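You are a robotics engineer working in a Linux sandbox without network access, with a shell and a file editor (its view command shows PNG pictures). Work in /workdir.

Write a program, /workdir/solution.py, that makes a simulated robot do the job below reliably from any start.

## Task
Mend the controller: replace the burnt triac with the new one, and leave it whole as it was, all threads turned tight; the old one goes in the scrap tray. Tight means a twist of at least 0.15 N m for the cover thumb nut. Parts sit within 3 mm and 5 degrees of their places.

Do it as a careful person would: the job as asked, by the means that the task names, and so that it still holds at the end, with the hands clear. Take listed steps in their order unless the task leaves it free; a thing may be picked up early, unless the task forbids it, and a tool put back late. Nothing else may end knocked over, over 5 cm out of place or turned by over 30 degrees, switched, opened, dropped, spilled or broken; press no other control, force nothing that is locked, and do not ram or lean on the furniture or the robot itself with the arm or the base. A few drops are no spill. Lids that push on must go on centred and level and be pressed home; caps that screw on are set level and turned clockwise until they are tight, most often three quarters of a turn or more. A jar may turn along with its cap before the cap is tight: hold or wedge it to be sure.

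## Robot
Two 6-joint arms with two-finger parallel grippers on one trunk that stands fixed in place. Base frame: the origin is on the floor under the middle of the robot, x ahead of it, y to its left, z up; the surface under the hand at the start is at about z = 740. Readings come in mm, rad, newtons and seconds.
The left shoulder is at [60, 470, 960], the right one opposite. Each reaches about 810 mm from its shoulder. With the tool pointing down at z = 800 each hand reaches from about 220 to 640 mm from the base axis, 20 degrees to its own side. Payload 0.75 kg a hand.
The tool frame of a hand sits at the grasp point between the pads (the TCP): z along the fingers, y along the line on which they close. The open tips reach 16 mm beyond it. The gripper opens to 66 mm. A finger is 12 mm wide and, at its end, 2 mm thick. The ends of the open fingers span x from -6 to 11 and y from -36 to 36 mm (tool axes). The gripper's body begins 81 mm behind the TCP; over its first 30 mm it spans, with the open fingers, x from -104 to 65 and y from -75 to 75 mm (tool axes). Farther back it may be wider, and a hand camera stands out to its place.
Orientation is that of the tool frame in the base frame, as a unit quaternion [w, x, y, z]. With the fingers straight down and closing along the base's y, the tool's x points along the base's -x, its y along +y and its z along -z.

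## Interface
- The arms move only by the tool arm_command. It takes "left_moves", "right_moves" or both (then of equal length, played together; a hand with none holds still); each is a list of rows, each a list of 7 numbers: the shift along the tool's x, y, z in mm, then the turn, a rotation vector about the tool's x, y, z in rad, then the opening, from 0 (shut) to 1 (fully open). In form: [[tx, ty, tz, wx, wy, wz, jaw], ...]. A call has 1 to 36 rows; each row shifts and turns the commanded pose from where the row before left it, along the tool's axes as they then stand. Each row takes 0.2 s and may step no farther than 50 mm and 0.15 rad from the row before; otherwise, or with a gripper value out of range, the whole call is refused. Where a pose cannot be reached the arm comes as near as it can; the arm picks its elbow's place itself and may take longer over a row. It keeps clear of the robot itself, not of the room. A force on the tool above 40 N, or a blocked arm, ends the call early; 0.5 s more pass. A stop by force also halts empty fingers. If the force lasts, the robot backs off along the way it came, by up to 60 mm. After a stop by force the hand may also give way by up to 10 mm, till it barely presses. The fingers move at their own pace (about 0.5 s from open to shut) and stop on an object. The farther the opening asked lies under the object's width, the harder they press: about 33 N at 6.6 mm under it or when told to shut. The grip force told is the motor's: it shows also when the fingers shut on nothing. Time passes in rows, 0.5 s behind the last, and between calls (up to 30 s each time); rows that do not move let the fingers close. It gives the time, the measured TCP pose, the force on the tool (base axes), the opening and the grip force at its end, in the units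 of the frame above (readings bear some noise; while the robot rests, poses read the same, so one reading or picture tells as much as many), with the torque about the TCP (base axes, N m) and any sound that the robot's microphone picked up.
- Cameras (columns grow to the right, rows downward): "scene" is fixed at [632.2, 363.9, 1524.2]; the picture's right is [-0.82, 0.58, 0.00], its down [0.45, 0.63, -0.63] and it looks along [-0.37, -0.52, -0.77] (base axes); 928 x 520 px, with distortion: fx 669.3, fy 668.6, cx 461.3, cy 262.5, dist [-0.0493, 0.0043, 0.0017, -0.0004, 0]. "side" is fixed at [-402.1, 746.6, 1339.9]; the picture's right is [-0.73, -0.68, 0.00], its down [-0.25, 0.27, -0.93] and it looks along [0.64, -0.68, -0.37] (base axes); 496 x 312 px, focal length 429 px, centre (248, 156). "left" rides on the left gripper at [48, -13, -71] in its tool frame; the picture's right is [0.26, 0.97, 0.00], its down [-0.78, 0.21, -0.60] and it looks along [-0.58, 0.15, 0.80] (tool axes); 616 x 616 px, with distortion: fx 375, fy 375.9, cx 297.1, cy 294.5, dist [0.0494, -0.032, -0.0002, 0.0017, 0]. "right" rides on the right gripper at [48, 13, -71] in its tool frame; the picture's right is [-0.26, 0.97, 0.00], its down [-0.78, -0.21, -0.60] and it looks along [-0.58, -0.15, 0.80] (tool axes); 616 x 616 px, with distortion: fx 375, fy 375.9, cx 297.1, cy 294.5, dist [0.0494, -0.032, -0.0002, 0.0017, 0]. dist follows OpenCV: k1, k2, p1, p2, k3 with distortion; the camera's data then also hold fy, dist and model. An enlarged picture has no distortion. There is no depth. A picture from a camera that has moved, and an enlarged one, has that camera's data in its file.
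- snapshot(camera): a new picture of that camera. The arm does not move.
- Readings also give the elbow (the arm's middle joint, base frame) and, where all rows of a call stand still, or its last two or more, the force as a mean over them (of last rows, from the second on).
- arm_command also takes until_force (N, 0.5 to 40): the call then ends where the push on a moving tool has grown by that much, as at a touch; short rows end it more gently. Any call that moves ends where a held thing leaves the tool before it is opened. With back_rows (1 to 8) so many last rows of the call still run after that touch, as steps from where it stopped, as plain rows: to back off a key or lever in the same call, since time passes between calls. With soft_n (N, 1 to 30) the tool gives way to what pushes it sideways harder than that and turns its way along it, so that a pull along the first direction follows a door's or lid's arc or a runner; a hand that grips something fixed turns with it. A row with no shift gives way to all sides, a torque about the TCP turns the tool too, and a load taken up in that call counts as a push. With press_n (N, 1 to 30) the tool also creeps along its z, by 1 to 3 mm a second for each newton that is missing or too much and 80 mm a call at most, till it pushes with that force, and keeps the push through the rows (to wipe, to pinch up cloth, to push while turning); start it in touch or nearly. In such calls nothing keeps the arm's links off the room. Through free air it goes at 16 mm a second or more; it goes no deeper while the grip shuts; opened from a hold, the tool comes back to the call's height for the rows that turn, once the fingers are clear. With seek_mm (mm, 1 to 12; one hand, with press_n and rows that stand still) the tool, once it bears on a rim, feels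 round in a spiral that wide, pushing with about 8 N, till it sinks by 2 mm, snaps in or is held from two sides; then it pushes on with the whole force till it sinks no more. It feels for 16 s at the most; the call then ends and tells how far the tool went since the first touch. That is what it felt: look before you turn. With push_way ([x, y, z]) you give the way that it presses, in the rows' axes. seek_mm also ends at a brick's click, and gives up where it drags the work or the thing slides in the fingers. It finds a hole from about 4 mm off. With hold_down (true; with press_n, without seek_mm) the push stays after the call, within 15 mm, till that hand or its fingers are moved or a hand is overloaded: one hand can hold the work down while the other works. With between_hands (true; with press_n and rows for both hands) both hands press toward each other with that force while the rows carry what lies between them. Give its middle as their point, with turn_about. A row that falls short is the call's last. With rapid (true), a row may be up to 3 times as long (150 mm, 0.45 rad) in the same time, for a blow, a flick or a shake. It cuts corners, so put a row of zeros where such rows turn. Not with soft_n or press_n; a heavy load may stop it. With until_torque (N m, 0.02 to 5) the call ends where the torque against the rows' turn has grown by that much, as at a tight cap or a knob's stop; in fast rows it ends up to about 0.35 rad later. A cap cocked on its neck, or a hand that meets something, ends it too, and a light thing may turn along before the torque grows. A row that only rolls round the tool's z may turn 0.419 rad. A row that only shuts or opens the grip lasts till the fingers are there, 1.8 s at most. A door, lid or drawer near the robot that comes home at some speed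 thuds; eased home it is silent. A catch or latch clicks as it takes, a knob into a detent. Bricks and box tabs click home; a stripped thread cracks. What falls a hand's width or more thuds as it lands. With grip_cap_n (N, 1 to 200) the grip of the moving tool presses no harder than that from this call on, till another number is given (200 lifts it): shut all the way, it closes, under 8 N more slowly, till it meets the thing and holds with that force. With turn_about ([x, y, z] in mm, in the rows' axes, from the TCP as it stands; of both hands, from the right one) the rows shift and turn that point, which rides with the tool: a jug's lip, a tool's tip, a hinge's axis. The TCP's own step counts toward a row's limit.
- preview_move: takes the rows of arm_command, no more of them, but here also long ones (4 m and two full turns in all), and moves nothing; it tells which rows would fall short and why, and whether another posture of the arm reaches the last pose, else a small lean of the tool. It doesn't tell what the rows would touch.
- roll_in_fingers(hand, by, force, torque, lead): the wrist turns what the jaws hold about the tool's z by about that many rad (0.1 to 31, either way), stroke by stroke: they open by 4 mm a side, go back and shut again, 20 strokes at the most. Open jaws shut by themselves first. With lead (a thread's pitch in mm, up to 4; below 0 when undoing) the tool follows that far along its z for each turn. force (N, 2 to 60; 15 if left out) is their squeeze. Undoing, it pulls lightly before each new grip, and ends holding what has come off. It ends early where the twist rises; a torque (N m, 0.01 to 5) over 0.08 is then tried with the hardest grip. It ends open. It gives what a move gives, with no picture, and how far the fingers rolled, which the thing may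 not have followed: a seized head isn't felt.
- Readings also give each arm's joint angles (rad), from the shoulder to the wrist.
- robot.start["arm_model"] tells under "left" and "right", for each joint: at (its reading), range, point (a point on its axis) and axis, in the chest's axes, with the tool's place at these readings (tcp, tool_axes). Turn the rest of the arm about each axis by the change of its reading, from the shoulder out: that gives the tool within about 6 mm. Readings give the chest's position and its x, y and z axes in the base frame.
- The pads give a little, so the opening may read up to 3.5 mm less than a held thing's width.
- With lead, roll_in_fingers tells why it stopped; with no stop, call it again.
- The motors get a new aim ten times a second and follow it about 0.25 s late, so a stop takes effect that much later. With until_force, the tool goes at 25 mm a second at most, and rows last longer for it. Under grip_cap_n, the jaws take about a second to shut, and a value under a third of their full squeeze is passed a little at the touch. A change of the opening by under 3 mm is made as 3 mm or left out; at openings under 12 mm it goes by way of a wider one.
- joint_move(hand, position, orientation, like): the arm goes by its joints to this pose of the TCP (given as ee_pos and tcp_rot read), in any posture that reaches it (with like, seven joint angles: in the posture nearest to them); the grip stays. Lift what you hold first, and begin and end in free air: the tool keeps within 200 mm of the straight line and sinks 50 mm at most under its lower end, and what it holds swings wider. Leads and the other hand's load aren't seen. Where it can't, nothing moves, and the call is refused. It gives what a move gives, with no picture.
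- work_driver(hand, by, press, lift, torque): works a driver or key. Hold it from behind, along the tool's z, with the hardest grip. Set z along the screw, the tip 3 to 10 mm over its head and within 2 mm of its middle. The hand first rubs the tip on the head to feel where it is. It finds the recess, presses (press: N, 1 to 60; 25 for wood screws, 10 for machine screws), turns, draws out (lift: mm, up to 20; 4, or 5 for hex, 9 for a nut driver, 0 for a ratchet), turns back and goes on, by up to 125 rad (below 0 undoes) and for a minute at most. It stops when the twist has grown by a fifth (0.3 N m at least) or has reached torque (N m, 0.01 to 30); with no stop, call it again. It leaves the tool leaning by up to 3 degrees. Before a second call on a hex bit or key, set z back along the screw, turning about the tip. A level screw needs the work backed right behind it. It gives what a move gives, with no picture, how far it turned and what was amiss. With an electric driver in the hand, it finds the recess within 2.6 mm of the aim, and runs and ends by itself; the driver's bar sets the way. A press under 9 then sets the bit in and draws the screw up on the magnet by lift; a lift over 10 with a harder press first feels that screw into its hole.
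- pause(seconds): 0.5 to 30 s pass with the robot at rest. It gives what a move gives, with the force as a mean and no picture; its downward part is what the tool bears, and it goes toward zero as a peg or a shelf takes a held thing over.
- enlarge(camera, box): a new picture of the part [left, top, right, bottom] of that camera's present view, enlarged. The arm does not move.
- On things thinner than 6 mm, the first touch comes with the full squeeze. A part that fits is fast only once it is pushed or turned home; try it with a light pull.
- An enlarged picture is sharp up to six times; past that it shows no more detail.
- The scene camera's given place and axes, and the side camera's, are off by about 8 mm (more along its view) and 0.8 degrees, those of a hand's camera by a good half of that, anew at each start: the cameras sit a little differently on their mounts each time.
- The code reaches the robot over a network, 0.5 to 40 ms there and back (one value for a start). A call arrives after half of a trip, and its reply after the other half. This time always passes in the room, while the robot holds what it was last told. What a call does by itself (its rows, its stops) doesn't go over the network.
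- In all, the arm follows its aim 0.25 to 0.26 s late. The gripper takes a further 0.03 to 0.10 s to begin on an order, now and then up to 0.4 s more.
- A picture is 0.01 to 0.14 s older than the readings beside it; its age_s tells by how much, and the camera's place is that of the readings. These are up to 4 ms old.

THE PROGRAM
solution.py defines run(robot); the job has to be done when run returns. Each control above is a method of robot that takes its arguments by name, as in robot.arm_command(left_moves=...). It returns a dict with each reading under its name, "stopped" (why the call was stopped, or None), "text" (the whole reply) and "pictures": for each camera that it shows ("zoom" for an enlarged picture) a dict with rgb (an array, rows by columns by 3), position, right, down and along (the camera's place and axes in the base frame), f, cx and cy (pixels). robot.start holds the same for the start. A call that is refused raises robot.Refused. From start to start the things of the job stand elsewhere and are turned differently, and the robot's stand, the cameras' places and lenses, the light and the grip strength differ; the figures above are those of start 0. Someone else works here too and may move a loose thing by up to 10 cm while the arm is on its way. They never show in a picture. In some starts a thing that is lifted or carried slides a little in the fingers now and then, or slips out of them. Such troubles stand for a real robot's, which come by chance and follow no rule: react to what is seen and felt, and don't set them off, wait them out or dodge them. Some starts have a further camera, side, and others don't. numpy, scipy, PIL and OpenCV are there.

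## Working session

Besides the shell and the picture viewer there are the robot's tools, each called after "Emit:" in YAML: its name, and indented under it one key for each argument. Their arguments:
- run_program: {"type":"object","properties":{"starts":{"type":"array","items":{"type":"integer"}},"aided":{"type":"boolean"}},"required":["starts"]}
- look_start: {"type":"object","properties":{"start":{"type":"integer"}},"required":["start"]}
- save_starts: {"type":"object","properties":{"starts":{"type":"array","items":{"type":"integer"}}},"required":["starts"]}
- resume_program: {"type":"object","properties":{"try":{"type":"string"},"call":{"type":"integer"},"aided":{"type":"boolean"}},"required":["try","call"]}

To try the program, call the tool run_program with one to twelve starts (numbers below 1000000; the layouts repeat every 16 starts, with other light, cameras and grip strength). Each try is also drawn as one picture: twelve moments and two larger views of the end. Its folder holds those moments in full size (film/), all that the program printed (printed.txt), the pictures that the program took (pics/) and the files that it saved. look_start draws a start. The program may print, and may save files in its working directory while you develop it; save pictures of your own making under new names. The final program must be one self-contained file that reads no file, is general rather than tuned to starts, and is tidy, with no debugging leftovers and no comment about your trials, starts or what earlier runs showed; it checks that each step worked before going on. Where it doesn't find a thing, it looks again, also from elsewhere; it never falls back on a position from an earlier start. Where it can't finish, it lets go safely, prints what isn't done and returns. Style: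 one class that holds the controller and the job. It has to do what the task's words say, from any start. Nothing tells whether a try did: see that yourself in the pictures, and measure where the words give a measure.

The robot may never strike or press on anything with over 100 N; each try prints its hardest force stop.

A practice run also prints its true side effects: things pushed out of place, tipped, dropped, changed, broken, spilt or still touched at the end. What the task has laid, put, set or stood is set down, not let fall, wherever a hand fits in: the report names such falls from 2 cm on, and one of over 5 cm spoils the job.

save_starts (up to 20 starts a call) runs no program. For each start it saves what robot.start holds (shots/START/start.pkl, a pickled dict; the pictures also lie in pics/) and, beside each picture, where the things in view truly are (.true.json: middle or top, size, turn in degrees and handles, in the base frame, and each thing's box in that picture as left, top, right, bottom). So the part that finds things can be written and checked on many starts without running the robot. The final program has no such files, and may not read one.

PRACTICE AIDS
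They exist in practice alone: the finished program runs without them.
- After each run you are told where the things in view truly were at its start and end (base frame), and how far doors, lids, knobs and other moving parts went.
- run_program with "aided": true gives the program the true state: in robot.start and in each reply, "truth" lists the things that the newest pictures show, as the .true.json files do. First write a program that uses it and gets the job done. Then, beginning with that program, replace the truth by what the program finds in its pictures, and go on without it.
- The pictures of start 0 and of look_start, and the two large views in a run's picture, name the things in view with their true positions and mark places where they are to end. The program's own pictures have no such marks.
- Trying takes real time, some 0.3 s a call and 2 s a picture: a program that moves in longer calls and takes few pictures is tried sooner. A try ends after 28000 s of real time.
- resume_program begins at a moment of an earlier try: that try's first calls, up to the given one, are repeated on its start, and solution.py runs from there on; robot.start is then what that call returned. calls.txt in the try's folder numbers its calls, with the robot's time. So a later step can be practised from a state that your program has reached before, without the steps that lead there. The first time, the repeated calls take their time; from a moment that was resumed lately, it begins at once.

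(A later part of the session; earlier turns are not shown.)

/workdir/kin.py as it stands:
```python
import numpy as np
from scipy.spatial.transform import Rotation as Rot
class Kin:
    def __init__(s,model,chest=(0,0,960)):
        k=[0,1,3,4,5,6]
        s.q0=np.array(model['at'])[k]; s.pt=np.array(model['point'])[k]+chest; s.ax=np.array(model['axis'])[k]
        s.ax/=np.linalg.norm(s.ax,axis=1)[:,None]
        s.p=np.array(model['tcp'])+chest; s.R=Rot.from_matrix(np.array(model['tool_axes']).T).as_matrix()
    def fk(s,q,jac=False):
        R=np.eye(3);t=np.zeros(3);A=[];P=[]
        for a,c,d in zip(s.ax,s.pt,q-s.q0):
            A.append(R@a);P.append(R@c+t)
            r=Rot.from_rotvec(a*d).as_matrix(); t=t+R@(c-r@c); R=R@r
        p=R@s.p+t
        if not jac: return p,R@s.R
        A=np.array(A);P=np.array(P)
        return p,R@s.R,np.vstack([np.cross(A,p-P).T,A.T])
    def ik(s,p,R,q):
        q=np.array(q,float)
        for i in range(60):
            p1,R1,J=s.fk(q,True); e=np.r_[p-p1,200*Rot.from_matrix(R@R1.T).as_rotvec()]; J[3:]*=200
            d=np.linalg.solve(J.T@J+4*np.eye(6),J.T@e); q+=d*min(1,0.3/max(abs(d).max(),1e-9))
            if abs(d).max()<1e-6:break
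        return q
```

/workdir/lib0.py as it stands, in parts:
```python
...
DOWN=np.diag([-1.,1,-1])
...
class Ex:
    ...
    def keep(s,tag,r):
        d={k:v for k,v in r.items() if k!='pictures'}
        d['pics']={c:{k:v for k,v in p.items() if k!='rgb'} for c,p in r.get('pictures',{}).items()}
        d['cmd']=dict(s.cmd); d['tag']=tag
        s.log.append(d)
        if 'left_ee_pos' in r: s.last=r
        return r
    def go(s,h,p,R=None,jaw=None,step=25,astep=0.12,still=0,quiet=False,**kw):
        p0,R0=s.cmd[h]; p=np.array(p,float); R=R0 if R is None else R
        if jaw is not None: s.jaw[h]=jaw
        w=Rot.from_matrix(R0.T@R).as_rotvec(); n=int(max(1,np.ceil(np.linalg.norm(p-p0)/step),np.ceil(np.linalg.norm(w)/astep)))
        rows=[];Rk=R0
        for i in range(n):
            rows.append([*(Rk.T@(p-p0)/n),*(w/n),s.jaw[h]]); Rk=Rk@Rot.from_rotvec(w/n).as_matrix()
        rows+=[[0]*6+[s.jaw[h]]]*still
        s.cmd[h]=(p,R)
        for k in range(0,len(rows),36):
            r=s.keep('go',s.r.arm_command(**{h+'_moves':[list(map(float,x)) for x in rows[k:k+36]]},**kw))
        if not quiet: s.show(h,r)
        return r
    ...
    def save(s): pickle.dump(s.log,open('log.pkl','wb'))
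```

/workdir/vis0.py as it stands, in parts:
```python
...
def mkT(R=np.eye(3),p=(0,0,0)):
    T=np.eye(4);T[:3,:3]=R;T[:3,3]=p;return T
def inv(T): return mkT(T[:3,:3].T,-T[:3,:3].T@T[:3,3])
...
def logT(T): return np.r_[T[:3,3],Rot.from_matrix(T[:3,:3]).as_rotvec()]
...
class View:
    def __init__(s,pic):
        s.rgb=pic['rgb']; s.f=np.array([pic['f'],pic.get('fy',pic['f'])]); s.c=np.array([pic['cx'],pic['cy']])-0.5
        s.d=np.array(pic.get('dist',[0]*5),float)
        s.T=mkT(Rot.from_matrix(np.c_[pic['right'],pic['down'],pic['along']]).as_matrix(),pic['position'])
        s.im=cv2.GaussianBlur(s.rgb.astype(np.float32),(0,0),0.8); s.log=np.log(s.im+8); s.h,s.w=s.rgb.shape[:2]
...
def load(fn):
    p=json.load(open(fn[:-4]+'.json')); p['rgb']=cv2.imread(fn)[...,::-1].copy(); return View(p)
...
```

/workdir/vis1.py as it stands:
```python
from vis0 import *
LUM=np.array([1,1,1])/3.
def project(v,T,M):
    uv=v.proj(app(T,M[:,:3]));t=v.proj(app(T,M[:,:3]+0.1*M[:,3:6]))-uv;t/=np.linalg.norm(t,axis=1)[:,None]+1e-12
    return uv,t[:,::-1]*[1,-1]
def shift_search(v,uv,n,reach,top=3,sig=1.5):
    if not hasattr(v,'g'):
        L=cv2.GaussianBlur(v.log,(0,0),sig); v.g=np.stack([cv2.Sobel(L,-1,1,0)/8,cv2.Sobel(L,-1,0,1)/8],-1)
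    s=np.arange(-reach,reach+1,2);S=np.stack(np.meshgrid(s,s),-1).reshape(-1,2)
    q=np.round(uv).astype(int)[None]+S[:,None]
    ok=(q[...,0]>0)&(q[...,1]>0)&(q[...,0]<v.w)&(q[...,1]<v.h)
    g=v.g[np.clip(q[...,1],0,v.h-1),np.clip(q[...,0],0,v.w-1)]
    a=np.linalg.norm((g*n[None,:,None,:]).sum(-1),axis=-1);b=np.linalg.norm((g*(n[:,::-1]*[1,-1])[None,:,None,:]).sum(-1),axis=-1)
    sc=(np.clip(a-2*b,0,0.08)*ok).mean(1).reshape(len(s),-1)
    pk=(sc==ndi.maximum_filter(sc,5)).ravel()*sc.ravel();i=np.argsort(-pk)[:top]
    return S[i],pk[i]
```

```bash
cd /workdir; cat > a6.py <<'EOF'
from vis1 import *
import pickle
np.set_printoptions(precision=1,suppress=True,linewidth=190)
ims=[]
for s in range(16):
    st=pickle.load(open(f'shots/{s}/start.pkl','rb'));o=[]
    for h in('right','left'):
        m=st['arm_model'][h];p=st['pictures'][h]
        E=mkT(Rot.from_matrix(np.array(m['tool_axes']).T).as_matrix(),np.array(m['tcp'])+[0,0,960])
        X=inv(E)@View(p).T;o+=[X[:3,3],np.degrees(logT(X)[3:]),p['f'],p['cx'],p['cy'],p['rgb'].shape[:2]]
        if s<8: ims.append(cv2.resize(p['rgb'][60:400,60:560,::-1],None,fx=.7,fy=.7,interpolation=cv2.INTER_AREA))
    print(s,*o)
cv2.imwrite('view/a.png',np.vstack([np.hstack(ims[k:k+4]) for k in range(0,16,4)]))
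EOF
python3 a6.py
```

```text
0 [ 48.4  12.5 -71. ] [-25.6 -33.4 100.7] 375.0 297.1 294.5 (616, 616) [ 48.  -12.6 -71.3] [-31.  -24.   72.4] 375.0 297.1 294.5 (616, 616)
1 [ 47.5  12.8 -70.9] [-25.6 -33.3 100.8] 375.0 297.1 294.5 (616, 616) [ 47.3 -12.7 -70.6] [-31.1 -23.9  72.4] 375.0 297.1 294.5 (616, 616)
2 [ 48.4  12.6 -71.1] [-25.7 -33.4 100.7] 375.0 297.1 294.5 (616, 616) [ 48.  -12.7 -71.4] [-31.2 -24.   72.3] 375.0 297.1 294.5 (616, 616)
3 [ 47.9  13.  -71.2] [-25.8 -33.4 100.8] 375.0 297.1 294.5 (616, 616) [ 47.9 -12.4 -71.5] [-31.2 -24.   72.4] 375.0 297.1 294.5 (616, 616)
4 [ 48.3  13.  -71. ] [-25.7 -33.3 100.8] 375.0 297.1 294.5 (616, 616) [ 48.1 -12.5 -71.3] [-31.2 -23.9  72.4] 375.0 297.1 294.5 (616, 616)
5 [ 48.2  12.5 -70.9] [-25.7 -33.3 100.8] 375.0 297.1 294.5 (616, 616) [ 48.1 -12.8 -71.4] [-31.2 -24.   72.5] 375.0 297.1 294.5 (616, 616)
6 [ 48.2  13.  -70.9] [-25.7 -33.5 100.8] 375.0 297.1 294.5 (616, 616) [ 47.8 -12.6 -71.5] [-31.2 -24.1  72.5] 375.0 297.1 294.5 (616, 616)
7 [ 48.3  12.6 -71. ] [-25.7 -33.3 100.8] 375.0 297.1 294.5 (616, 616) [ 48.  -12.5 -71.3] [-31.2 -24.   72.4] 375.0 297.1 294.5 (616, 616)
8 [ 47.9  12.5 -71.1] [-25.7 -33.3 100.8] 375.0 297.1 294.5 (616, 616) [ 48.  -12.5 -71.6] [-31.2 -24.   72.4] 375.0 297.1 294.5 (616, 616)
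9 [ 48.1  13.2 -71. ] [-25.7 -33.3 100.8] 375.0 297.1 294.5 (616, 616) [ 47.9 -12.6 -71.5] [-31.2 -23.9  72.4] 375.0 297.1 294.5 (616, 616)
10 [ 48.   12.6 -71.1] [-25.7 -33.4 100.8] 375.0 297.1 294.5 (616, 616) [ 48.1 -12.6 -71.3] [-31.2 -24.   72.4] 375.0 297.1 294.5 (616, 616)
11 [ 48.2  12.6 -71.1] [-25.7 -33.4 100.8] 375.0 297.1 294.5 (616, 616) [ 48.2 -12.8 -71.3] [-31.2 -24.   72.4] 375.0 297.1 294.5 (616, 616)
12 [ 48.6  13.  -70.6] [-25.5 -33.4 100.9] 375.0 297.1 294.5 (616, 616) [ 48.  -12.6 -71.4] [-31.  -24.   72.5] 375.0 297.1 294.5 (616, 616)
13 [ 48.3  12.5 -71. ] [-25.7 -33.4 100.7] 375.0 297.1 294.5 (616, 616) [ 48.3 -12.5 -71.4] [-31.1 -24.   72.4] 375.0 297.1 294.5 (616, 616)
14 [ 48.3  12.4 -71. ] [-25.6 -33.3 100.8] 375.0 297.1 294.5 (616, 616) [ 48.1 -12.8 -71.4] [-31.1 -23.9  72.5] 375.0 297.1 294.5 (616, 616)
15 [ 47.7  12.8 -70.8] [-25.7 -33.3 100.8] 375.0 297.1 294.5 (616, 616) [ 48.  -13.  -71.3] [-31.2 -23.9  72.4] 375.0 297.1 294.5 (616, 616)
```

View /workdir/view/a.png

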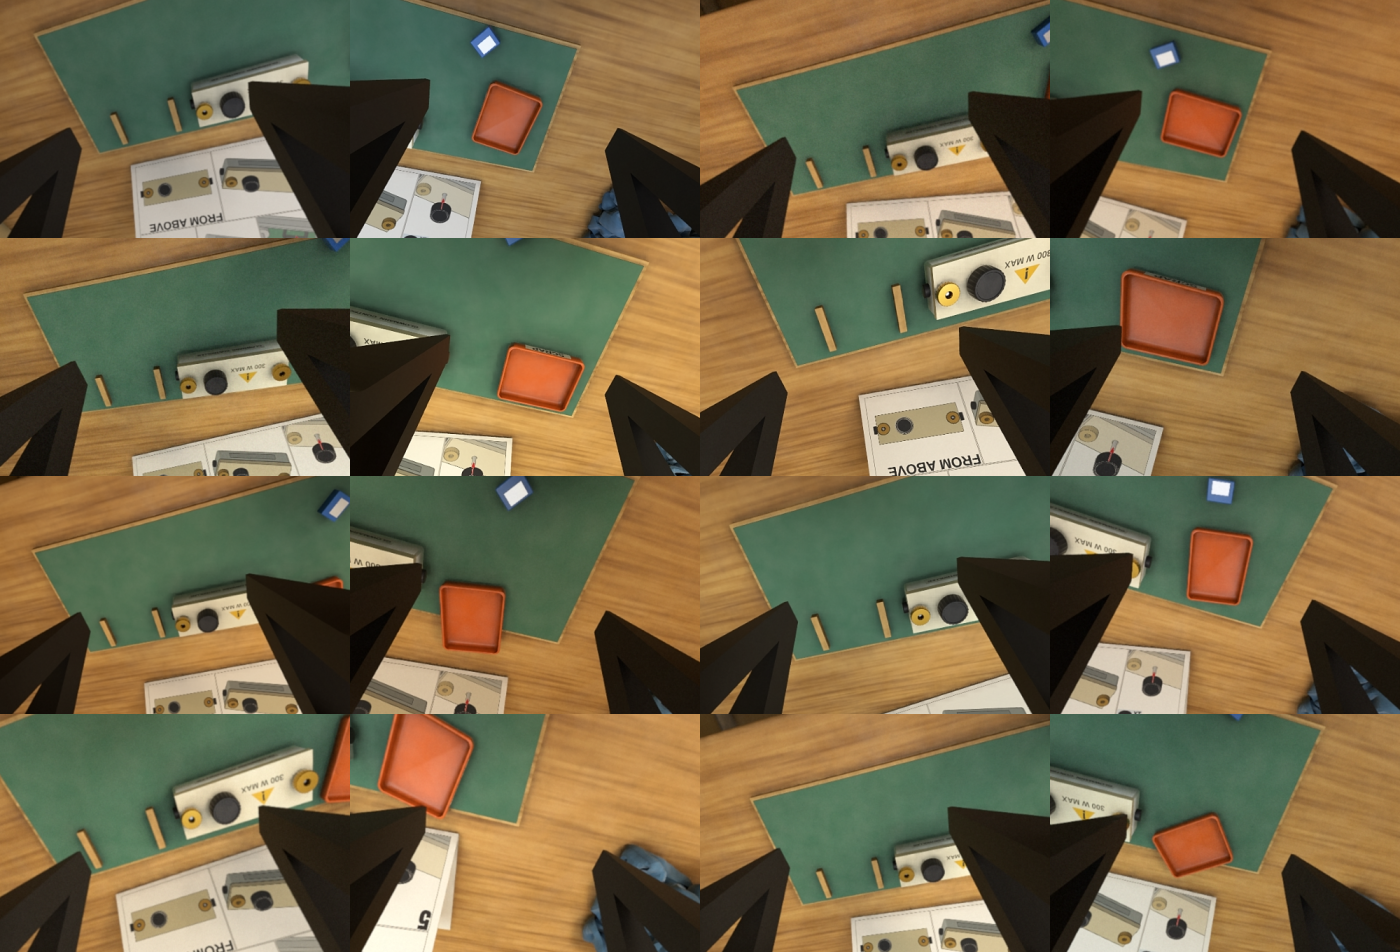

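```bash
cd /workdir
mkdir -p src; cat > src/geo.py <<'EOF'
# ---------------------------------------------------------------- geometry

UP = np.array([0.0, 0.0, 1.0])


def rot(vec):
    """Rotation matrix of a rotation vector."""
    return cv2.Rodrigues(np.asarray(vec, float))[0]


def rotvec(R):
    return Rotation.from_matrix(R).as_rotvec()


def pose(p=(0, 0, 0), R=np.eye(3)):
    T = np.eye(4)
    T[:3, :3], T[:3, 3] = R, p
    return T


def twist(x):
    """Pose from a shift and a rotation vector."""
    return pose(x[:3], rot(x[3:6]))


def inverse(T):
    return pose(-T[:3, :3].T @ T[:3, 3], T[:3, :3].T)


def apply(T, points):
    return np.asarray(points, float) @ T[:3, :3].T + T[:3, 3]


def unit(v):
    v = np.asarray(v, float)
    return v / (np.linalg.norm(v, axis=-1, keepdims=True) + 1e-12)


def wrap(angle, period=2 * np.pi):
    return (angle + period / 2) % period - period / 2


def flat(p, yaw=0.0):
    """Upright pose at p."""
    return pose(p, rot(UP * yaw))


def yaw_of(T):
    return np.arctan2(T[1, 0] - T[0, 1], T[0, 0] + T[1, 1])


def tilt_of(T):
    return np.arccos(np.clip(T[2, 2], -1, 1))


def square_up(T):
    return pose(T[:3, 3], Rotation.from_matrix(T[:3, :3]).as_matrix())


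EOF
cat > src/view.py <<'EOF'
# ---------------------------------------------------------------- pictures

class View:
    """One picture with its lens. Pixel centres lie on whole numbers."""

    def __init__(self, picture):
        self.rgb = np.ascontiguousarray(picture['rgb'])
        self.size = np.array(self.rgb.shape[1::-1])
        self.f = np.array([picture['f'], picture.get('fy', picture['f'])], float)
        self.c = np.array([picture['cx'], picture['cy']], float) - 0.5
        self.dist = np.array(picture.get('dist', np.zeros(5)), float)
        axes = np.c_[picture['right'], picture['down'], picture['along']]
        self.told = square_up(pose(picture['position'], axes))
        self.pose = self.told
        self.image = cv2.GaussianBlur(self.rgb.astype(np.float32), (0, 0), 0.8)
        self.log = np.log(self.image + 10)
        self.hidden = np.zeros(self.rgb.shape[:2], np.uint8)
        self.slopes = {}

    def project(self, points):
        """Pixels of points given in the camera's frame."""
        z = np.maximum(points[..., 2], 1.0)
        x, y = points[..., 0] / z, points[..., 1] / z
        r = np.minimum(x * x + y * y, 2.0)
        k1, k2, p1, p2, k3 = self.dist
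        g = 1 + r * (k1 + r * (k2 + r * k3))
        return np.stack([x * g + 2 * p1 * x * y + p2 * (r + 2 * x * x),
                         y * g + p1 * (r + 2 * y * y) + 2 * p2 * x * y], -1) * self.f + self.c

    def pixels(self, points):
        """Pixels of points given in the base frame."""
        return self.project(apply(inverse(self.pose), points))

    def rays(self, uv):
        K = np.array([[self.f[0], 0, self.c[0]], [0, self.f[1], self.c[1]], [0, 0, 1]])
        xy = cv2.undistortPoints(np.array(uv, float).reshape(-1, 1, 2), K, self.dist).reshape(-1, 2)
        return np.c_[xy, np.ones(len(xy))]

    def on_level(self, uv, z):
        """Where the rays of these pixels meet the height z."""
        d, o = self.rays(uv) @ self.pose[:3, :3].T, self.pose[:3, 3]
        return o + d * ((z - o[2]) / np.minimum(d[:, 2], -1e-3))[:, None]

    def sees(self, uv, margin=3):
        inside = ((uv >= margin) & (uv < self.size - margin)).all(-1)
        q = np.clip(np.round(uv), 0, self.size - 1).astype(int)
        return inside & (self.hidden[q[..., 1], q[..., 0]] == 0)

    def outline(self, points, grow=0):
        """Mask of the convex hull of points given in the camera's frame."""
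        mask = np.zeros_like(self.hidden)
        hull = cv2.convexHull(np.clip(np.round(self.project(points)), -20000, 20000).astype(np.int32))
        cv2.fillConvexPoly(mask, hull, 1)
        if grow:
            cv2.polylines(mask, [hull], True, 1, 2 * grow)
        return mask

    def slope(self, tone):
        """Smoothed gradient of a mix of the logarithmic colour channels."""
        key = tuple(tone)
        if key not in self.slopes:
            mix = cv2.GaussianBlur(self.log @ np.array(tone, np.float32), (0, 0), 1.6)
            self.slopes[key] = np.stack([cv2.Sobel(mix, -1, 1, 0), cv2.Sobel(mix, -1, 0, 1)], -1) / 8
        return self.slopes[key]


# An outline is an array with a row for each edge point: its place, the edge's
# direction, a direction into the surface that the edge bounds, and the tone:
# the mix of colour channels that is higher on that surface than beside it.
BRIGHT = (0.33, 0.34, 0.33)
DARK = (-0.33, -0.34, -0.33)
YELLOW = (0.7, 0.3, -1.0)
BLUE = (-0.5, -0.5, 1.0)
GREEN = (-1.0, 1.0, 0.0)
RED = (1.0, -1.0, 0.0)
ANY = (0.0, 0.0, 0.0)


def edge_rows(places, along, inward, tone):
    places = np.asarray(places, float)
    return np.hstack([places] + [np.broadcast_to(v, places.shape) for v in (unit(along), unit(inward), tone)])


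def line(a, b, inner, tone, step=2.0, trim=1.0):
    """Straight edge from a to b; inner is any point of the surface that it bounds."""
    a, b = np.array(a, float), np.array(b, float)
    length = np.linalg.norm(b - a)
    along = (b - a) / length
    inward = np.array(inner, float) - a
    steps = np.linspace(trim, length - trim, max(2, int(length / step)))
    return edge_rows(a + steps[:, None] * along, along, inward - along * (inward @ along), tone)


def polygon(corners, tone, step=2.0, trim=1.0):
    middle = np.mean(corners, axis=0)
    return np.vstack([line(a, b, middle, tone, step, trim) for a, b in zip(corners, np.roll(corners, -1, 0))])


def circle(centre, radius, tone, count=32):
    a = np.arange(count) * 2 * np.pi / count
    out = np.c_[np.cos(a), np.sin(a), 0 * a]
    return edge_rows(centre + radius * out, np.cross(UP, out), -out, tone)


def rectangle(x, y, z):
    return np.array([[-x, -y, z], [x, -y, z], [x, y, z], [-x, y, z]], float)


def image_edges(view, rows, T):
    """Pixels and inward normals of an outline whose pose in the camera is T."""
    uv = view.project(apply(T, rows[:, :3]))
    along = unit(view.project(apply(T, rows[:, :3] + 0.1 * rows[:, 3:6])) - uv)
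    inward = view.project(apply(T, rows[:, :3] + 0.1 * rows[:, 6:9])) - uv
    normal = along[:, ::-1] * [1, -1]
    return uv, normal * np.where((normal * inward).sum(1) < 0, -1, 1)[:, None]


def nearest_edges(view, uv, normal, tones, reach):
    """Search along each normal for an edge of the expected tone: offsets, and which were found."""
    s = np.arange(-reach - 1.5, reach + 1.6, 0.5)
    line_points = uv[:, None] + s[None, :, None] * normal[:, None]
    profile = 0
    for side in (-1, 0, 1):
        grid = (line_points + side * (normal[:, ::-1] * [1, -1])[:, None]).astype(np.float32)
        profile = profile + cv2.remap(view.image, grid[..., 0], grid[..., 1], cv2.INTER_LINEAR,
                                      borderMode=cv2.BORDER_REPLICATE) / 3
    change = profile[:, 2:] - profile[:, :-2]
    strength = np.linalg.norm(change, axis=2)
    relative = change / (profile[:, 1:-1] + 10)
    toned = np.where(np.abs(tones).sum(1)[:, None] > 0, (relative * tones[:, None]).sum(2),
                     np.abs(relative).max(2))
    peak = (strength[:, 1:-1] >= strength[:, 2:]) & (strength[:, 1:-1] > strength[:, :-2])
    peak &= (toned[:, 1:-1] > 0.018) & (strength[:, 1:-1] > 1.8)
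    score = peak * np.minimum(toned[:, 1:-1], 0.12) * np.exp(-(s[2:-2] / reach) ** 2)
    best, rows = score.argmax(1) + 1, np.arange(len(uv))
    a, b, c = strength[rows, best - 1], strength[rows, best], strength[rows, best + 1]
    offset = s[best + 1] + 0.25 * (a - c) / np.minimum(a - 2 * b + c, -1e-6)
    found = score.max(1) > 0
    return np.where(found, offset, 0), found


def best_shifts(view, rows, T, reach, count=2):
    """Image shifts, with scores, at which the outline best meets edges of its tones."""
    rows = rows[np.abs(rows[:, 9:]).sum(1) > 0]
    rows = rows[::max(1, len(rows) // 110)]
    uv, normal = image_edges(view, rows, T)
    steps = np.arange(-(reach // 2), reach // 2 + 1) * 2
    u = np.round(uv[:, 0]).astype(int)[:, None, None] + steps[None, None, :]
    v = np.round(uv[:, 1]).astype(int)[:, None, None] + steps[None, :, None]
    inside = (u > 0) & (u < view.size[0]) & (v > 0) & (v < view.size[1])
    index = np.clip(v, 0, view.size[1] - 1) * view.size[0] + np.clip(u, 0, view.size[0] - 1)
    inside &= view.hidden.ravel()[index] == 0
    total = np.zeros(index.shape[1:], np.float32)
    for tone in np.unique(rows[:, 9:], axis=0):
        k = (rows[:, 9:] == tone).all(1)
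        g = view.slope(tone).reshape(-1, 2).take(index[k], axis=0)
        nx, ny = normal[k].astype(np.float32).T[:, :, None, None]
        across, along = g[..., 0] * nx + g[..., 1] * ny, g[..., 0] * ny - g[..., 1] * nx
        total += (np.clip(across - 1.5 * np.abs(along), 0, 0.05) * inside[k]).sum(0)
    peaks = np.where(total == cv2.dilate(total, np.ones((5, 5))), total, 0).ravel()
    return [(peaks[k] / (0.05 * len(rows)), np.array([steps[k % len(steps)], steps[k // len(steps)]]))
            for k in np.argsort(-peaks)[:count]]


def fit_outlines(parts, x, prior, reaches=(6, 4, 3, 2, 2)):
    """Fit the parameters x so that outlines lie on the pictures' edges.

    parts: (view, shape, place) with shape(eye) the outline as seen from the eye, in the
    thing's own frame, and place(x) the thing's pose in that camera. prior(x): further
    residuals, in units of their spread. Gives x, and for each part the share of its
    points in sight that lie on an edge and the share of its points that are in sight.
    """
    x = np.array(x, float)
    for reach in reaches:
        matches = []
        for view, shape, place in parts:
            T = place(x)
            rows = shape(inverse(T)[:3, 3])
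            uv, normal = image_edges(view, rows, T)
            offset, found = nearest_edges(view, uv, normal, rows[:, 9:], reach)
            seen = view.sees(uv)
            matches.append((rows[:, :3], uv + offset[:, None] * normal, normal, found & seen, seen))

        def residuals(x):
            return np.concatenate([((view.project(apply(place(x), m[0])) - m[1]) * m[2]).sum(1)
                                   for (view, _, place), m in zip(parts, matches)] + [prior(x)])

        found = np.concatenate([m[3] for m in matches])
        r = residuals(x)
        J = np.array([(residuals(x + step) - r) / 1e-4 for step in np.eye(len(x)) * 1e-4]).T
        dx = np.zeros(len(x))
        for spread in (0.6, 0.4, 0.3, 0.25):
            left = (r + J @ dx)[:len(found)]
            w = np.r_[found / (1 + (left / (spread * reach)) ** 2) ** 2 / (0.5 * reach) ** 2,
                      np.ones(len(r) - len(found))]
            dx = -np.linalg.solve(J.T @ (J * w[:, None]) + 1e-9 * np.eye(len(x)), J.T @ (w * r))
        x = x + dx
    good = np.split(found & (np.abs(r + J @ dx)[:len(found)] < 0.9), np.cumsum([len(m[3]) for m in matches])[:-1])
    return x, [(g.sum() / max(m[4].sum(), 1), m[4].mean()) for g, m in zip(good, matches)]


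EOF
cat > dev.py <<'EOF'
import os
os.environ.setdefault('OMP_NUM_THREADS','1');os.environ.setdefault('OPENBLAS_NUM_THREADS','1')
import numpy as np, cv2, json, glob, pickle, sys, time, itertools
from scipy.spatial.transform import Rotation
from scipy.optimize import least_squares
np.set_printoptions(precision=2,suppress=True,linewidth=190)
for _f in ['geo','view','shapes','arm','job']:
    if os.path.exists(f'/workdir/src/{_f}.py'): exec(compile(open(f'/workdir/src/{_f}.py').read(),f'/workdir/src/{_f}.py','exec'))
def load(fn):
    p=json.load(open(fn[:-4]+'.json')); p['rgb']=cv2.imread(fn)[...,::-1].copy(); return View(p)
def overlay(v,items,sc=1,crop=None):
    im=cv2.resize(v.rgb[...,::-1],None,fx=sc,fy=sc,interpolation=cv2.INTER_CUBIC)
    for uv,col in items:
        for p in uv:
            if abs(p).max()<5000: cv2.circle(im,tuple(np.round(((p+.5)*sc-.5)*16).astype(int).tolist()),14,col,-1,cv2.LINE_AA,4)
    if crop is not None: im=im[int(crop[1]*sc):int(crop[3]*sc),int(crop[0]*sc):int(crop[2]*sc)]
    return im
def grid(ims,cols,fn='view/a.png'):
    h=max(i.shape[0] for i in ims);w=max(i.shape[1] for i in ims)
    ims=[np.pad(i,((0,h-i.shape[0]),(0,w-i.shape[1]),(0,0))) for i in ims]
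    while len(ims)%cols: ims.append(ims[0]*0)
    cv2.imwrite(fn,np.vstack([np.hstack(ims[k:k+cols]) for k in range(0,len(ims),cols)]))
EOF
cat > a7.py <<'EOF'
from dev import *
def finger(g,s,w):
    xa,xb,t,nx,ny,fx,fy,y0,zt=g
    A=np.array([xa,y0,zt]);B=np.array([xb,y0,zt]);C=np.array([xa,y0+t,zt]);D=C+26*np.array([nx,ny,-1]);E=B+26*np.array([fx,fy,-1])
    m=lambda p:p*[1,s,1]+[0,s*w/2,0]
    return np.vstack([line(m(A),m(B),m(E),DARK,.6,.8),line(m(C),m(D),m(B),DARK,1,.8),line(m(B),m(E),m(A),DARK,1,.8)])
g=np.array([7,-3.5,1.3,.15,.45,-.15,0,0,16])
data=[]
for s in(0,1,14,6):
    d=pickle.load(open(f'view/cal{s}.pkl','rb'))
    for h in('right','left'):
        X=d[h];vs=[(load(f),w) for hh,f,w in d['fing'] if hh==h and 'zoom' in f and w>25]
        data.append([s,h,X,X.copy(),vs])
def tips(v,w,X):
    # coarse: shift each finger
    o=[]
    for s in(-1,1):
        rows=finger(g,s,w);sc,S=best_shifts(v,rows,inverse(X),60,1)[0];o.append((rows[2,:3],v.project(apply(inverse(X),rows[2,:3]))+S))
    return o
for D in data:
    s,h,X,X0,vs=D;pts=[(v,P,uv) for v,w in vs for P,uv in tips(v,w,X)]
    r=least_squares(lambda x:np.concatenate([v.project(apply(inverse(pose(x)@X),P))-uv for v,P,uv in pts]),np.zeros(3),loss='soft_l1');D[2]=pose(r.x)@X;print(s,h,r.x,abs(r.fun).max())
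for reach in(30,20,12,8,5,3,2,2):
    M=[]
    for k,(s,h,X,X0,vs) in enumerate(data):
        for v,w in vs:
            for sd in(-1,1):
                rows=finger(g,sd,w);uv,n=image_edges(v,rows,inverse(X));o,f=nearest_edges(v,uv,n,rows[:,9:],reach);M.append((k,v,w,sd,uv+o[:,None]*n,n,f&v.sees(uv),rows))
    def res(x):
        r=[];gg=g+x[:9]
        for k,v,w,sd,tg,n,f,rows in M:
            R=finger(gg,sd,w)
            if len(R)!=len(rows):R=R[np.round(np.linspace(0,len(R)-1,len(rows))).astype(int)]
            r.append(((v.project(apply(inverse(data[k][2]@twist(x[9+6*k:15+6*k])),R[:,:3]))-tg)*n).sum(1)[f])
        pr=[]
        for k,D in enumerate(data):
            X=D[2]@twist(x[9+6*k:15+6*k]);pr+=[(X[:3,3]-D[3][:3,3])/[1,1,2],rotvec(X[:3,:3]@D[3][:3,:3].T)/.008]
        return np.concatenate(r+pr+[[(gg[8]-16)*100]]),sum(map(len,r))
    x=np.zeros(9+6*len(data));r,n=res(x);J=np.array([(res(e*1e-5)[0]-r)/1e-5 for e in np.eye(len(x))]).T
    for it in range(6):
        l=r+J@x;w=np.r_[1/(1+(l[:n]/(reach/3))**2)**2,np.ones(len(r)-n)];x=-np.linalg.solve(J.T@(J*w[:,None]),J.T@(w*r))
    g=g+x[:9]
    for k,D in enumerate(data):D[2]=D[2]@twist(x[9+6*k:15+6*k])
    print(reach,g.round(3).tolist(),np.median(abs(l[:n])),n)
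for s,h,X,X0,vs in data:print(s,h,X[:3,3],X[:3,3]-X0[:3,3],1000*rotvec(X[:3,:3]@X0[:3,:3].T))
grid([overlay(v,[(v.project(apply(inverse(D[2]),finger(g,sd,w)[:,:3])),(0,0,255)) for sd in(-1,1)]) for D in data[2:4] for v,w in D[4][-1:]],2)
EOF
time python3 a7.py
```

```text
0 right [-1.52  0.03 -1.41] 2.838772059292978
0 left [-2.04  0.79 -1.72] 7.760391955080252
1 right [-1.16 -0.05  0.07] 2.282159497043722
1 left [-3.8   0.83  7.58] 1.6757332955382367
14 right [-1.9  -0.14 -0.61] 3.50663302421799
14 left [-2.2   1.16 -2.65] 5.7665272705970665
6 right [-1.01 -0.79  0.9 ] 4.401643627888433
6 left [-2.78  0.36 -3.11] 4.051677960885968
30 [8.336, -1.484, 1.99, 0.2, 0.441, -0.307, 0.075, -0.169, 16.0] 0.22981804349146068 2884
20 [8.417, -1.437, 2.035, 0.201, 0.433, -0.349, 0.095, -0.165, 16.0] 0.22359157696554743 2836
12 [8.441, -1.421, 2.016, 0.201, 0.434, -0.351, 0.097, -0.166, 16.0] 0.22207885880561692 2825
8 [8.453, -1.411, 2.011, 0.201, 0.433, -0.351, 0.097, -0.167, 16.0] 0.21683452882433402 2819
5 [8.475, -1.393, 1.996, 0.201, 0.433, -0.351, 0.097, -0.168, 16.0] 0.21259026480209886 2818
3 [8.525, -1.347, 1.973, 0.2, 0.433, -0.352, 0.097, -0.174, 16.0] 0.20582296122304222 2817
2 [8.569, -1.311, 1.935, 0.2, 0.435, -0.353, 0.097, -0.183, 16.0] 0.20125287442870068 2816
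2 [8.572, -1.304, 1.941, 0.2, 0.434, -0.353, 0.097, -0.184, 16.0] 0.1947251763718408 2816
0 right [ 45.6   14.72 -71.66] [ 0.72  0.34 -0.67] [ 1.1  -3.33  1.05]
0 left [ 43.03 -13.65 -67.73] [-0.38  0.53 -1.39] [ 1.41  2.89 -5.5 ]
1 right [ 49.23   9.49 -68.43] [0.94 0.11 0.82] [ 0.81 -2.51  1.49]
1 left [ 52.05 -15.6  -81.04] [-2.    0.06  8.07] [-4.95  3.46 -1.97]
14 right [ 50.88  16.27 -75.61] [ 0.18 -0.05  0.  ] [ 1.77  0.67 -3.5 ]
14 left [ 52.46 -12.98 -79.12] [-0.22  2.22 -2.81] [7.61 3.58 8.37]
6 right [ 49.85  12.61 -69.77] [ 1.27 -0.13  1.41] [ 8.6  -1.96 -4.3 ]
6 left [ 49.93 -11.9  -70.77] [-0.53  0.14 -2.89] [ 0.99 -0.11 -3.95]
real	0m6.664s
user	0m6.150s
sys	0m0.395s
```

View /workdir/view/a.png

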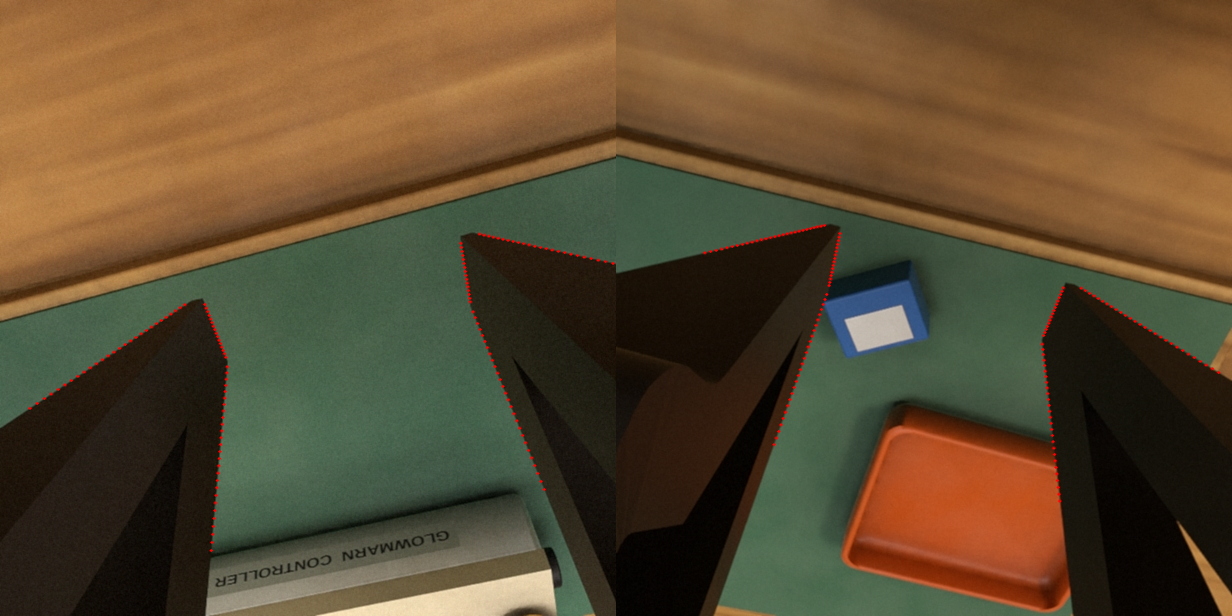

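```bash
cd /workdir
python3 -c "
import pickle,numpy as np
from kin import *
np.set_printoptions(precision=0,suppress=True,linewidth=160,formatter={'float':lambda x:'%5.0f'%x})
st=pickle.load(open('shots/0/start.pkl','rb'))
K=Kin(st['arm_model']['right'])
L=[d for d in pickle.load(open('runs/004_start0/log.pkl','rb')) if 'j' in d]
q0=L[7]['qc']
for d in L[16:48]+L[64:80]:
    q=np.array(d['right_joint angles'])[[0,1,3,4,5,6]]
    p,R,J=K.fk(q,True);tau=J[:3].T@d['right_contact_force']/1000+J[3:].T@d['right_moment']
    print(d['j'],'%4.0f'%((d['qc']-q0)[d['j']]*1000),'q',(q-q0)*1000,'e',(q-d['qc'])*1000,'tau*100',tau*100)
"
```

```text
1    7 q [   -5    16    14     1    -8    -2] e [   -5     8    14     1    -8    -2] tau*100 [   29    22    11     8     3    -3]
1   15 q [   -5    21    14     1    -4    -2] e [   -5     6    14     1    -4    -2] tau*100 [  -16   -35    -3    -9    15    -2]
1   22 q [   -5    30    14     1    -3    -2] e [   -5     7    14     1    -3    -2] tau*100 [  -23   -47    23   -11    44    -3]
1   30 q [   -5    42    11     1     6    -2] e [   -5    12    11     1     6    -2] tau*100 [   14    77   153     3    92    -4]
1   22 q [   -3    42    11     1    -1    -2] e [   -3    19    11     1    -1    -2] tau*100 [    5    10    40     4    30    -2]
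1   15 q [   -3    42    11    -1     1    -2] e [   -3    27    11    -1     1    -2] tau*100 [  -28    26     0    -9   -12    -1]
1    7 q [   -3    40    11    -1     1    -2] e [   -3    32    11    -1     1    -2] tau*100 [    2    81    34     2    -8    -2]
1    0 q [   -3    37     9    -1     3    -2] e [   -3    37     9    -1     3    -2] tau*100 [  -12    40   -39    -6   -52    -6]
1   -7 q [   -3    35     9    -1     3    -2] e [   -3    42     9    -1     3    -2] tau*100 [   25    42    -3     6   -26    -3]
1  -15 q [   -3    23     7     1    -1    -2] e [   -3    38     7     1    -1    -2] tau*100 [   18    15   -78     1   -71    -3]
1  -22 q [   -3    16     7     1     1    -2] e [   -3    38     7     1     1    -2] tau*100 [   -5    73   -27    -7   -57    -2]
1  -30 q [   -3    12     7     1     3    -2] e [   -3    42     7     1     3    -2] tau*100 [  -15    48   -28    -4   -44     1]
1  -22 q [   -3     9     7     1    -6    -0] e [   -3    31     7     1    -6    -0] tau*100 [   30     7  -106    13   -90    -3]
1  -15 q [   -3     9     7    -3    -1    -0] e [   -3    24     7    -3    -1    -0] tau*100 [   -9     9    -7    -4   -12    -6]
1   -7 q [   -3     9     9     1    -3    -0] e [   -3    16     9     1    -3    -0] tau*100 [   11   -82   -66     4   -15    -0]
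1    0 q [   -3     9     9     2    -3    -0] e [   -3     9     9     2    -3    -0] tau*100 [  -20   -79   -18   -13    27    -2]
2    8 q [   -3    12     9     2     1    -0] e [   -3    12     1     2     1    -0] tau*100 [   -8   -74    26    -6    56    -3]
2   15 q [   -3    14    11     2     1    -0] e [   -3    14    -4     2     1    -0] tau*100 [    1   -22   -10    -3     0    -1]
2   22 q [   -3    14    18     2     4    -0] e [   -3    14    -5     2     4    -0] tau*100 [  -51   -37     5   -17    19     3]
2   30 q [   -3    14    32     2    -3    -0] e [   -3    14     2     2    -3    -0] tau*100 [   -5   -33   -63    -3   -35    -2]
2   22 q [   -3    16    28     2     6    -0] e [   -3    16     5     2     6    -0] tau*100 [  -42    96   163   -16    92     2]
2   15 q [   -3    16    28     2     1    -0] e [   -3    16    13     2     1    -0] tau*100 [   18    37    85     9    57    -4]
2    8 q [   -3    18    21     1     3    -0] e [   -3    18    13     1     3    -0] tau*100 [  -41    25   103   -10    75    -0]
2    0 q [   -3    18    14     1     3    -0] e [   -3    18    14     1     3    -0] tau*100 [   47    51   120    18    77    -0]
2   -8 q [   -3    18    -2     1     8    -0] e [   -3    18     5     1     8    -0] tau*100 [    8    18    71     8    51    -1]
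2  -15 q [   -1    18    -2    -1     4    -0] e [   -1    18    13    -1     4    -0] tau*100 [   58    93   133    23    72    -3]
2  -22 q [   -1    18    -3    -1    -3    -0] e [   -1    18    19    -1    -3    -0] tau*100 [    5    13    58     3    45    -1]
2  -30 q [   -1    18   -17    -1     6    -0] e [   -1    18    13    -1     6    -0] tau*100 [  -39    47   126   -11    86     1]
2  -22 q [   -1    18   -17    -1    -3    -0] e [   -1    18     5    -1    -3    -0] tau*100 [   -3   -18   -64    -2   -47    -1]
2  -15 q [   -1    18    -5     1    -6    -0] e [   -1    18    10     1    -6    -0] tau*100 [    9     1   -91     3   -75    -1]
2   -8 q [   -1    18    -0     2    -6    -0] e [   -1    18     7     2    -6    -0] tau*100 [   -3   -21   -55     2   -38     3]
2    0 q [   -1    18    -0     1    -1    -0] e [   -1    18    -0     1    -1    -0] tau*100 [  -47   -26   -64   -23   -42    -1]
4   10 q [   -1    18     9    -3    10    -0] e [   -1    18     9    -3     0    -0] tau*100 [  -10    25    35   -13    16    -5]
4   20 q [   -1    18     9    -1    22    -0] e [   -1    18     9    -1     2    -0] tau*100 [  -11    14   102    -8    79     0]
4   30 q [   -1    18     9    -1    31    -0] e [   -1    18     9    -1     1    -0] tau*100 [   17    -8    45     5    39     1]
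4   40 q [   -1    18     9     1    36    -0] e [   -1    18     9     1    -4    -0] tau*100 [  -13   -10   -45    -8   -38    -1]
4   30 q [   -1    18     9    -1    31    -0] e [   -1    18     9    -1     1    -0] tau*100 [   -1    20     1     1    -7    -3]
4   20 q [   -1    18     9    -1    18    -0] e [   -1    18     9    -1    -2    -0] tau*100 [    8    -2    -2     5     2    -1]
4   10 q [   -1    18     7    -1    11    -0] e [   -1    18     7    -1     1    -0] tau*100 [  -15   -13    59    -4    61    -0]
4    0 q [   -1    18     7    -3     4    -0] e [   -1    18     7    -3     4    -0] tau*100 [   -8   -12    32    -0    33    -3]
4  -10 q [   -1    18     7    -3    -3    -0] e [   -1    18     7    -3     7    -0] tau*100 [  -16   -31     0    -9    19    -2]
4  -20 q [   -1    18     7     1   -17    -0] e [   -1    18     7     1     3    -0] tau*100 [  -10   -28   -16     2     2    -1]
4  -30 q [   -1    18     7     1   -27    -0] e [   -1    18     7     1     3    -0] tau*100 [  -23   -14    23    -6    23     1]
4  -40 q [   -1    19     7    -1   -34    -0] e [   -1    19     7    -1     6    -0] tau*100 [   39    30    78    18    55     2]
4  -30 q [   -1    19    14    -1   -41    -0] e [   -1    19    14    -1   -11    -0] tau*100 [  -28   -62  -104    -7   -56    -2]
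4  -20 q [   -1    19    14     2   -22    -0] e [   -1    19    14     2    -2    -0] tau*100 [  -14    27    75    -9    52    -1]
4  -10 q [   -1    19    14     1   -20    -0] e [   -1    19    14     1   -10    -0] tau*100 [    9    -8    -3     4     3    -2]
4    0 q [   -1    19    14     1   -13    -0] e [   -1    19    14     1   -13    -0] tau*100 [  -33    -7   -12   -14   -10     0]
```

```bash
cd /workdir; cat > e4.py <<'EOF'
def run(robot):
    e=Ex(robot); h='right'
    K=Kin(robot.start['arm_model'][h])
    def q(): return np.array(e.last[h+'_joint angles'])[[0,1,3,4,5,6]]
    e.go(h,(420,-110,900),DOWN)
    p=np.array([430,-100,890.])
    r=e.keep('jm',robot.joint_move(hand=h,position=list(p),orientation=[0,0,1,0])); e.cmd[h]=(p,DOWN)
    q0=K.ik(p,DOWN,q())
    def play(qs,tag):
        rows=[];p0,R0=e.cmd[h]
        for qq in qs:
            p1,R1=K.fk(qq);rows.append([*map(float,R0.T@(p1-p0)),*map(float,Rot.from_matrix(R0.T@R1).as_rotvec()),1]);p0,R0=p1,R1
        e.cmd[h]=(p0,R0);e.keep(tag,robot.arm_command(right_moves=rows));e.log[-1]['qc']=qs[-1];e.log[-1]['qr']=[q()]
        d=e.log[-1]
        for k in range(3): e.keep('pause',robot.pause(seconds=.5));d['qr'].append(q())
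    rng=np.random.default_rng(0)
    for k in range(8): play([q0+[0,0,0,0,0.01*(k if k<4 else 6-k),0]],'j4')
    qp=q0
    for mode in('step','ramp','dither','ramp2'):
        for k in range(20):
            qq=q0+rng.uniform(-1,1,6)*[.03,.06,.06,.04,.04,.05]
            if mode=='step':qs=[qq]
            if mode=='ramp':qs=list(np.linspace(qp,qq,7)[1:])
            if mode=='ramp2':qs=list(np.linspace(qp,qq,21)[1:])
            if mode=='dither':qs=[qq]+[qq+(-1)**i*(1-i/12)*np.array([.009,.026,.018,.008,.012,.014]) for i in range(13)]
            play(qs,mode);qp=qq
    e.save()
EOF
cat lib0.py kin.py e4.py | sed 's/quiet=False/quiet=True/' > solution.py
cat > a8.py <<'EOF'
import pickle,numpy as np,sys
np.set_printoptions(linewidth=200,formatter={'float':lambda x:'%5.1f'%x})
for R in sys.argv[1:]:
    L=[d for d in pickle.load(open(R+'/log.pkl','rb')) if 'qr' in d];print(R)
    print('j4',[np.round((np.array(d['qr'])-d['qc'])[:,4]*1000).astype(int).tolist() for d in L[:8]])
    for mode in('step','ramp','ramp2','dither'):
        I=[i for i,d in enumerate(L) if d['tag']==mode]
        E=np.array([np.array(L[i]['qr'])-L[i]['qc'] for i in I])*1000;S=np.array([np.sign(L[i]['qr'][-1]-L[i-1]['qr'][-1]) for i in I])
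        big=np.array([abs(L[i]['qr'][-1]-L[i-1]['qr'][-1])>.006 for i in I])
        o=[]
        for j in range(6):
            m=big[:,j];A=np.c_[np.ones(m.sum()),-S[m,j]];c=np.linalg.lstsq(A,E[m,-1,j],rcond=None)[0];o.append([*c,np.std(A@c-E[m,-1,j])])
        o=np.array(o).T;print('%7s'%mode,'bias',o[0],'band',o[1],'sd',o[2],'creep',np.sqrt(((E[:,1]-E[:,0])**2).mean(0)),np.sqrt(((E[:,3]-E[:,1])**2).mean(0)))
EOF
```

```text
(no output)
```

Emit:
run_program:
  starts: [0,6]

```text
start 0: the program crashed; ended at 38 s after 39 calls; force stops 0; side effects: none; picture: runs/006_start0/film.png
truly, at the start (base frame, mm): cream cover middle [444.0, -97.0, 790.0], turned -90.0 degrees; triac middle [312.0, 59.0, 759.0], turned 140.0 degrees; cover thumb nut middle [444.0, -31.0, 801.0], turned -90.0 degrees; cover thumb nut middle [444.0, -163.0, 801.0], turned -90.0 degrees; black controller knob middle [444.0, -123.0, 807.0], turned -90.0 degrees; scrap tray top [412.0, 108.0, 755.0], turned -8.0 degrees; scrap tray middle [412.0, 108.0, 760.0], turned -8.0 degrees; controller housing middle [444.0, -97.0, 781.0], turned -90.0 degrees; green project board middle [399.0, -97.0, 751.0], turned -90.0 degrees; controller leaflet middle [648.0, -118.0, 873.0], turned -90.0 degrees
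truly, at the end (base frame, mm): cream cover middle [444.0, -97.0, 790.0], turned -90.0 degrees; triac middle [312.0, 59.0, 759.0], turned 140.0 degrees; cover thumb nut middle [444.0, -31.0, 801.0], turned -90.0 degrees; cover thumb nut middle [444.0, -163.0, 801.0], turned -90.0 degrees; black controller knob middle [444.0, -123.0, 807.0], turned -90.0 degrees; scrap tray top [412.0, 108.0, 755.0], turned -8.0 degrees; controller housing middle [444.0, -97.0, 781.0], turned -90.0 degrees; green project board middle [399.0, -97.0, 751.0], turned -90.0 degrees; controller leaflet middle [648.0, -118.0, 873.0], turned -90.0 degrees; scrap tray middle [412.0, 108.0, 760.0], turned -8.0 degrees
Traceback (most recent call last):
  File "solution.py", line 87, in run
    play(qs,mode);qp=qq
    ~~~~^^^^^^^^^
  File "solution.py", line 74, in play
    e.cmd[h]=(p0,R0);e.keep(tag,robot.arm_command(right_moves=rows));e.log[-1]['qc']=qs[-1];e.log[-1]['qr']=[q()]
                                ~~~~~~~~~~~~~~~~~^^^^^^^^^^^^^^^^^^
Refused: row 1 steps farther than a row can; nothing moved

start 6: the program crashed; ended at 37 s after 39 calls; force stops 0; side effects: none; picture: runs/006_start6/film.png
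truly, at the start (base frame, mm): cream cover middle [394.0, -47.0, 790.0], turned -90.0 degrees; triac middle [307.0, 161.0, 759.0], turned 17.0 degrees; cover thumb nut middle [394.0, 19.0, 801.0], turned -90.0 degrees; cover thumb nut middle [394.0, -113.0, 801.0], turned -90.0 degrees; black controller knob middle [394.0, -73.0, 807.0], turned -90.0 degrees; scrap tray top [407.0, 110.0, 755.0], turned 165.0 degrees; scrap tray middle [407.0, 110.0, 760.0], turned 165.0 degrees; controller housing middle [394.0, -47.0, 781.0], turned -90.0 degrees; green project board middle [349.0, -47.0, 751.0], turned -90.0 degrees; controller leaflet middle [594.0, -52.0, 873.0], turned -88.0 degrees; blue t-shirt middle [553.0, 484.0, 786.0], its own corners (two of the hem, then the upper outer ends) [[511.0, 386.0, 742.0], [529.0, 418.0, 741.0], [592.0, 387.0, 770.0], [579.0, 388.0, 744.0]], the middle of its top edge [574.0, 543.0, 819.0], 12% lying open
truly, at the end (base frame, mm): cream cover middle [394.0, -47.0, 790.0], turned -90.0 degrees; triac middle [307.0, 161.0, 759.0], turned 17.0 degrees; cover thumb nut middle [394.0, 19.0, 801.0], turned -90.0 degrees; cover thumb nut middle [394.0, -113.0, 801.0], turned -90.0 degrees; black controller knob middle [394.0, -73.0, 807.0], turned -90.0 degrees; scrap tray top [407.0, 110.0, 755.0], turned 165.0 degrees; controller housing middle [394.0, -47.0, 781.0], turned -90.0 degrees; controller leaflet middle [594.0, -52.0, 873.0], turned -88.0 degrees; green project board middle [349.0, -47.0, 751.0], turned -90.0 degrees; scrap tray middle [407.0, 110.0, 760.0], turned 165.0 degrees; blue t-shirt middle [553.0, 484.0, 786.0], its own corners (two of the hem, then the upper outer ends) [[511.0, 386.0, 742.0], [529.0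, 418.0, 741.0], [592.0, 387.0, 770.0], [579.0, 388.0, 744.0]], the middle of its top edge [574.0, 543.0, 819.0], 12% lying open
Traceback (most recent call last):
  File "solution.py", line 87, in run
    play(qs,mode);qp=qq
    ~~~~^^^^^^^^^
  File "solution.py", line 74, in play
    e.cmd[h]=(p0,R0);e.keep(tag,robot.arm_command(right_moves=rows));e.log[-1]['qc']=qs[-1];e.log[-1]['qr']=[q()]
                                ~~~~~~~~~~~~~~~~~^^^^^^^^^^^^^^^^^^
Refused: row 1 steps farther than a row can; nothing moved
```

```bash
cd /workdir; python3 a8.py runs/006*
```

```text
Traceback (most recent call last):
  File "/workdir/a8.py", line 4, in <module>
    L=[d for d in pickle.load(open(R+'/log.pkl','rb')) if 'qr' in d];print(R)
                              ~~~~^^^^^^^^^^^^^^^^^^^
FileNotFoundError: [Errno 2] No such file or directory: 'runs/006_start0/log.pkl'
```

```bash
cd /workdir; sed -i 's/\[.03,.06,.06,.04,.04,.05\]/[.02,.04,.04,.03,.03,.04]/; s/qs=\[qq\]$/qs=[(qq+qp)\/2,qq]/; s/qs=\[qq\]+\[/qs=[(qq+qp)\/2,qq]+[/' e4.py; cat lib0.py kin.py e4.py | sed 's/quiet=False/quiet=True/' > solution.py
```

```text
(no output)
```

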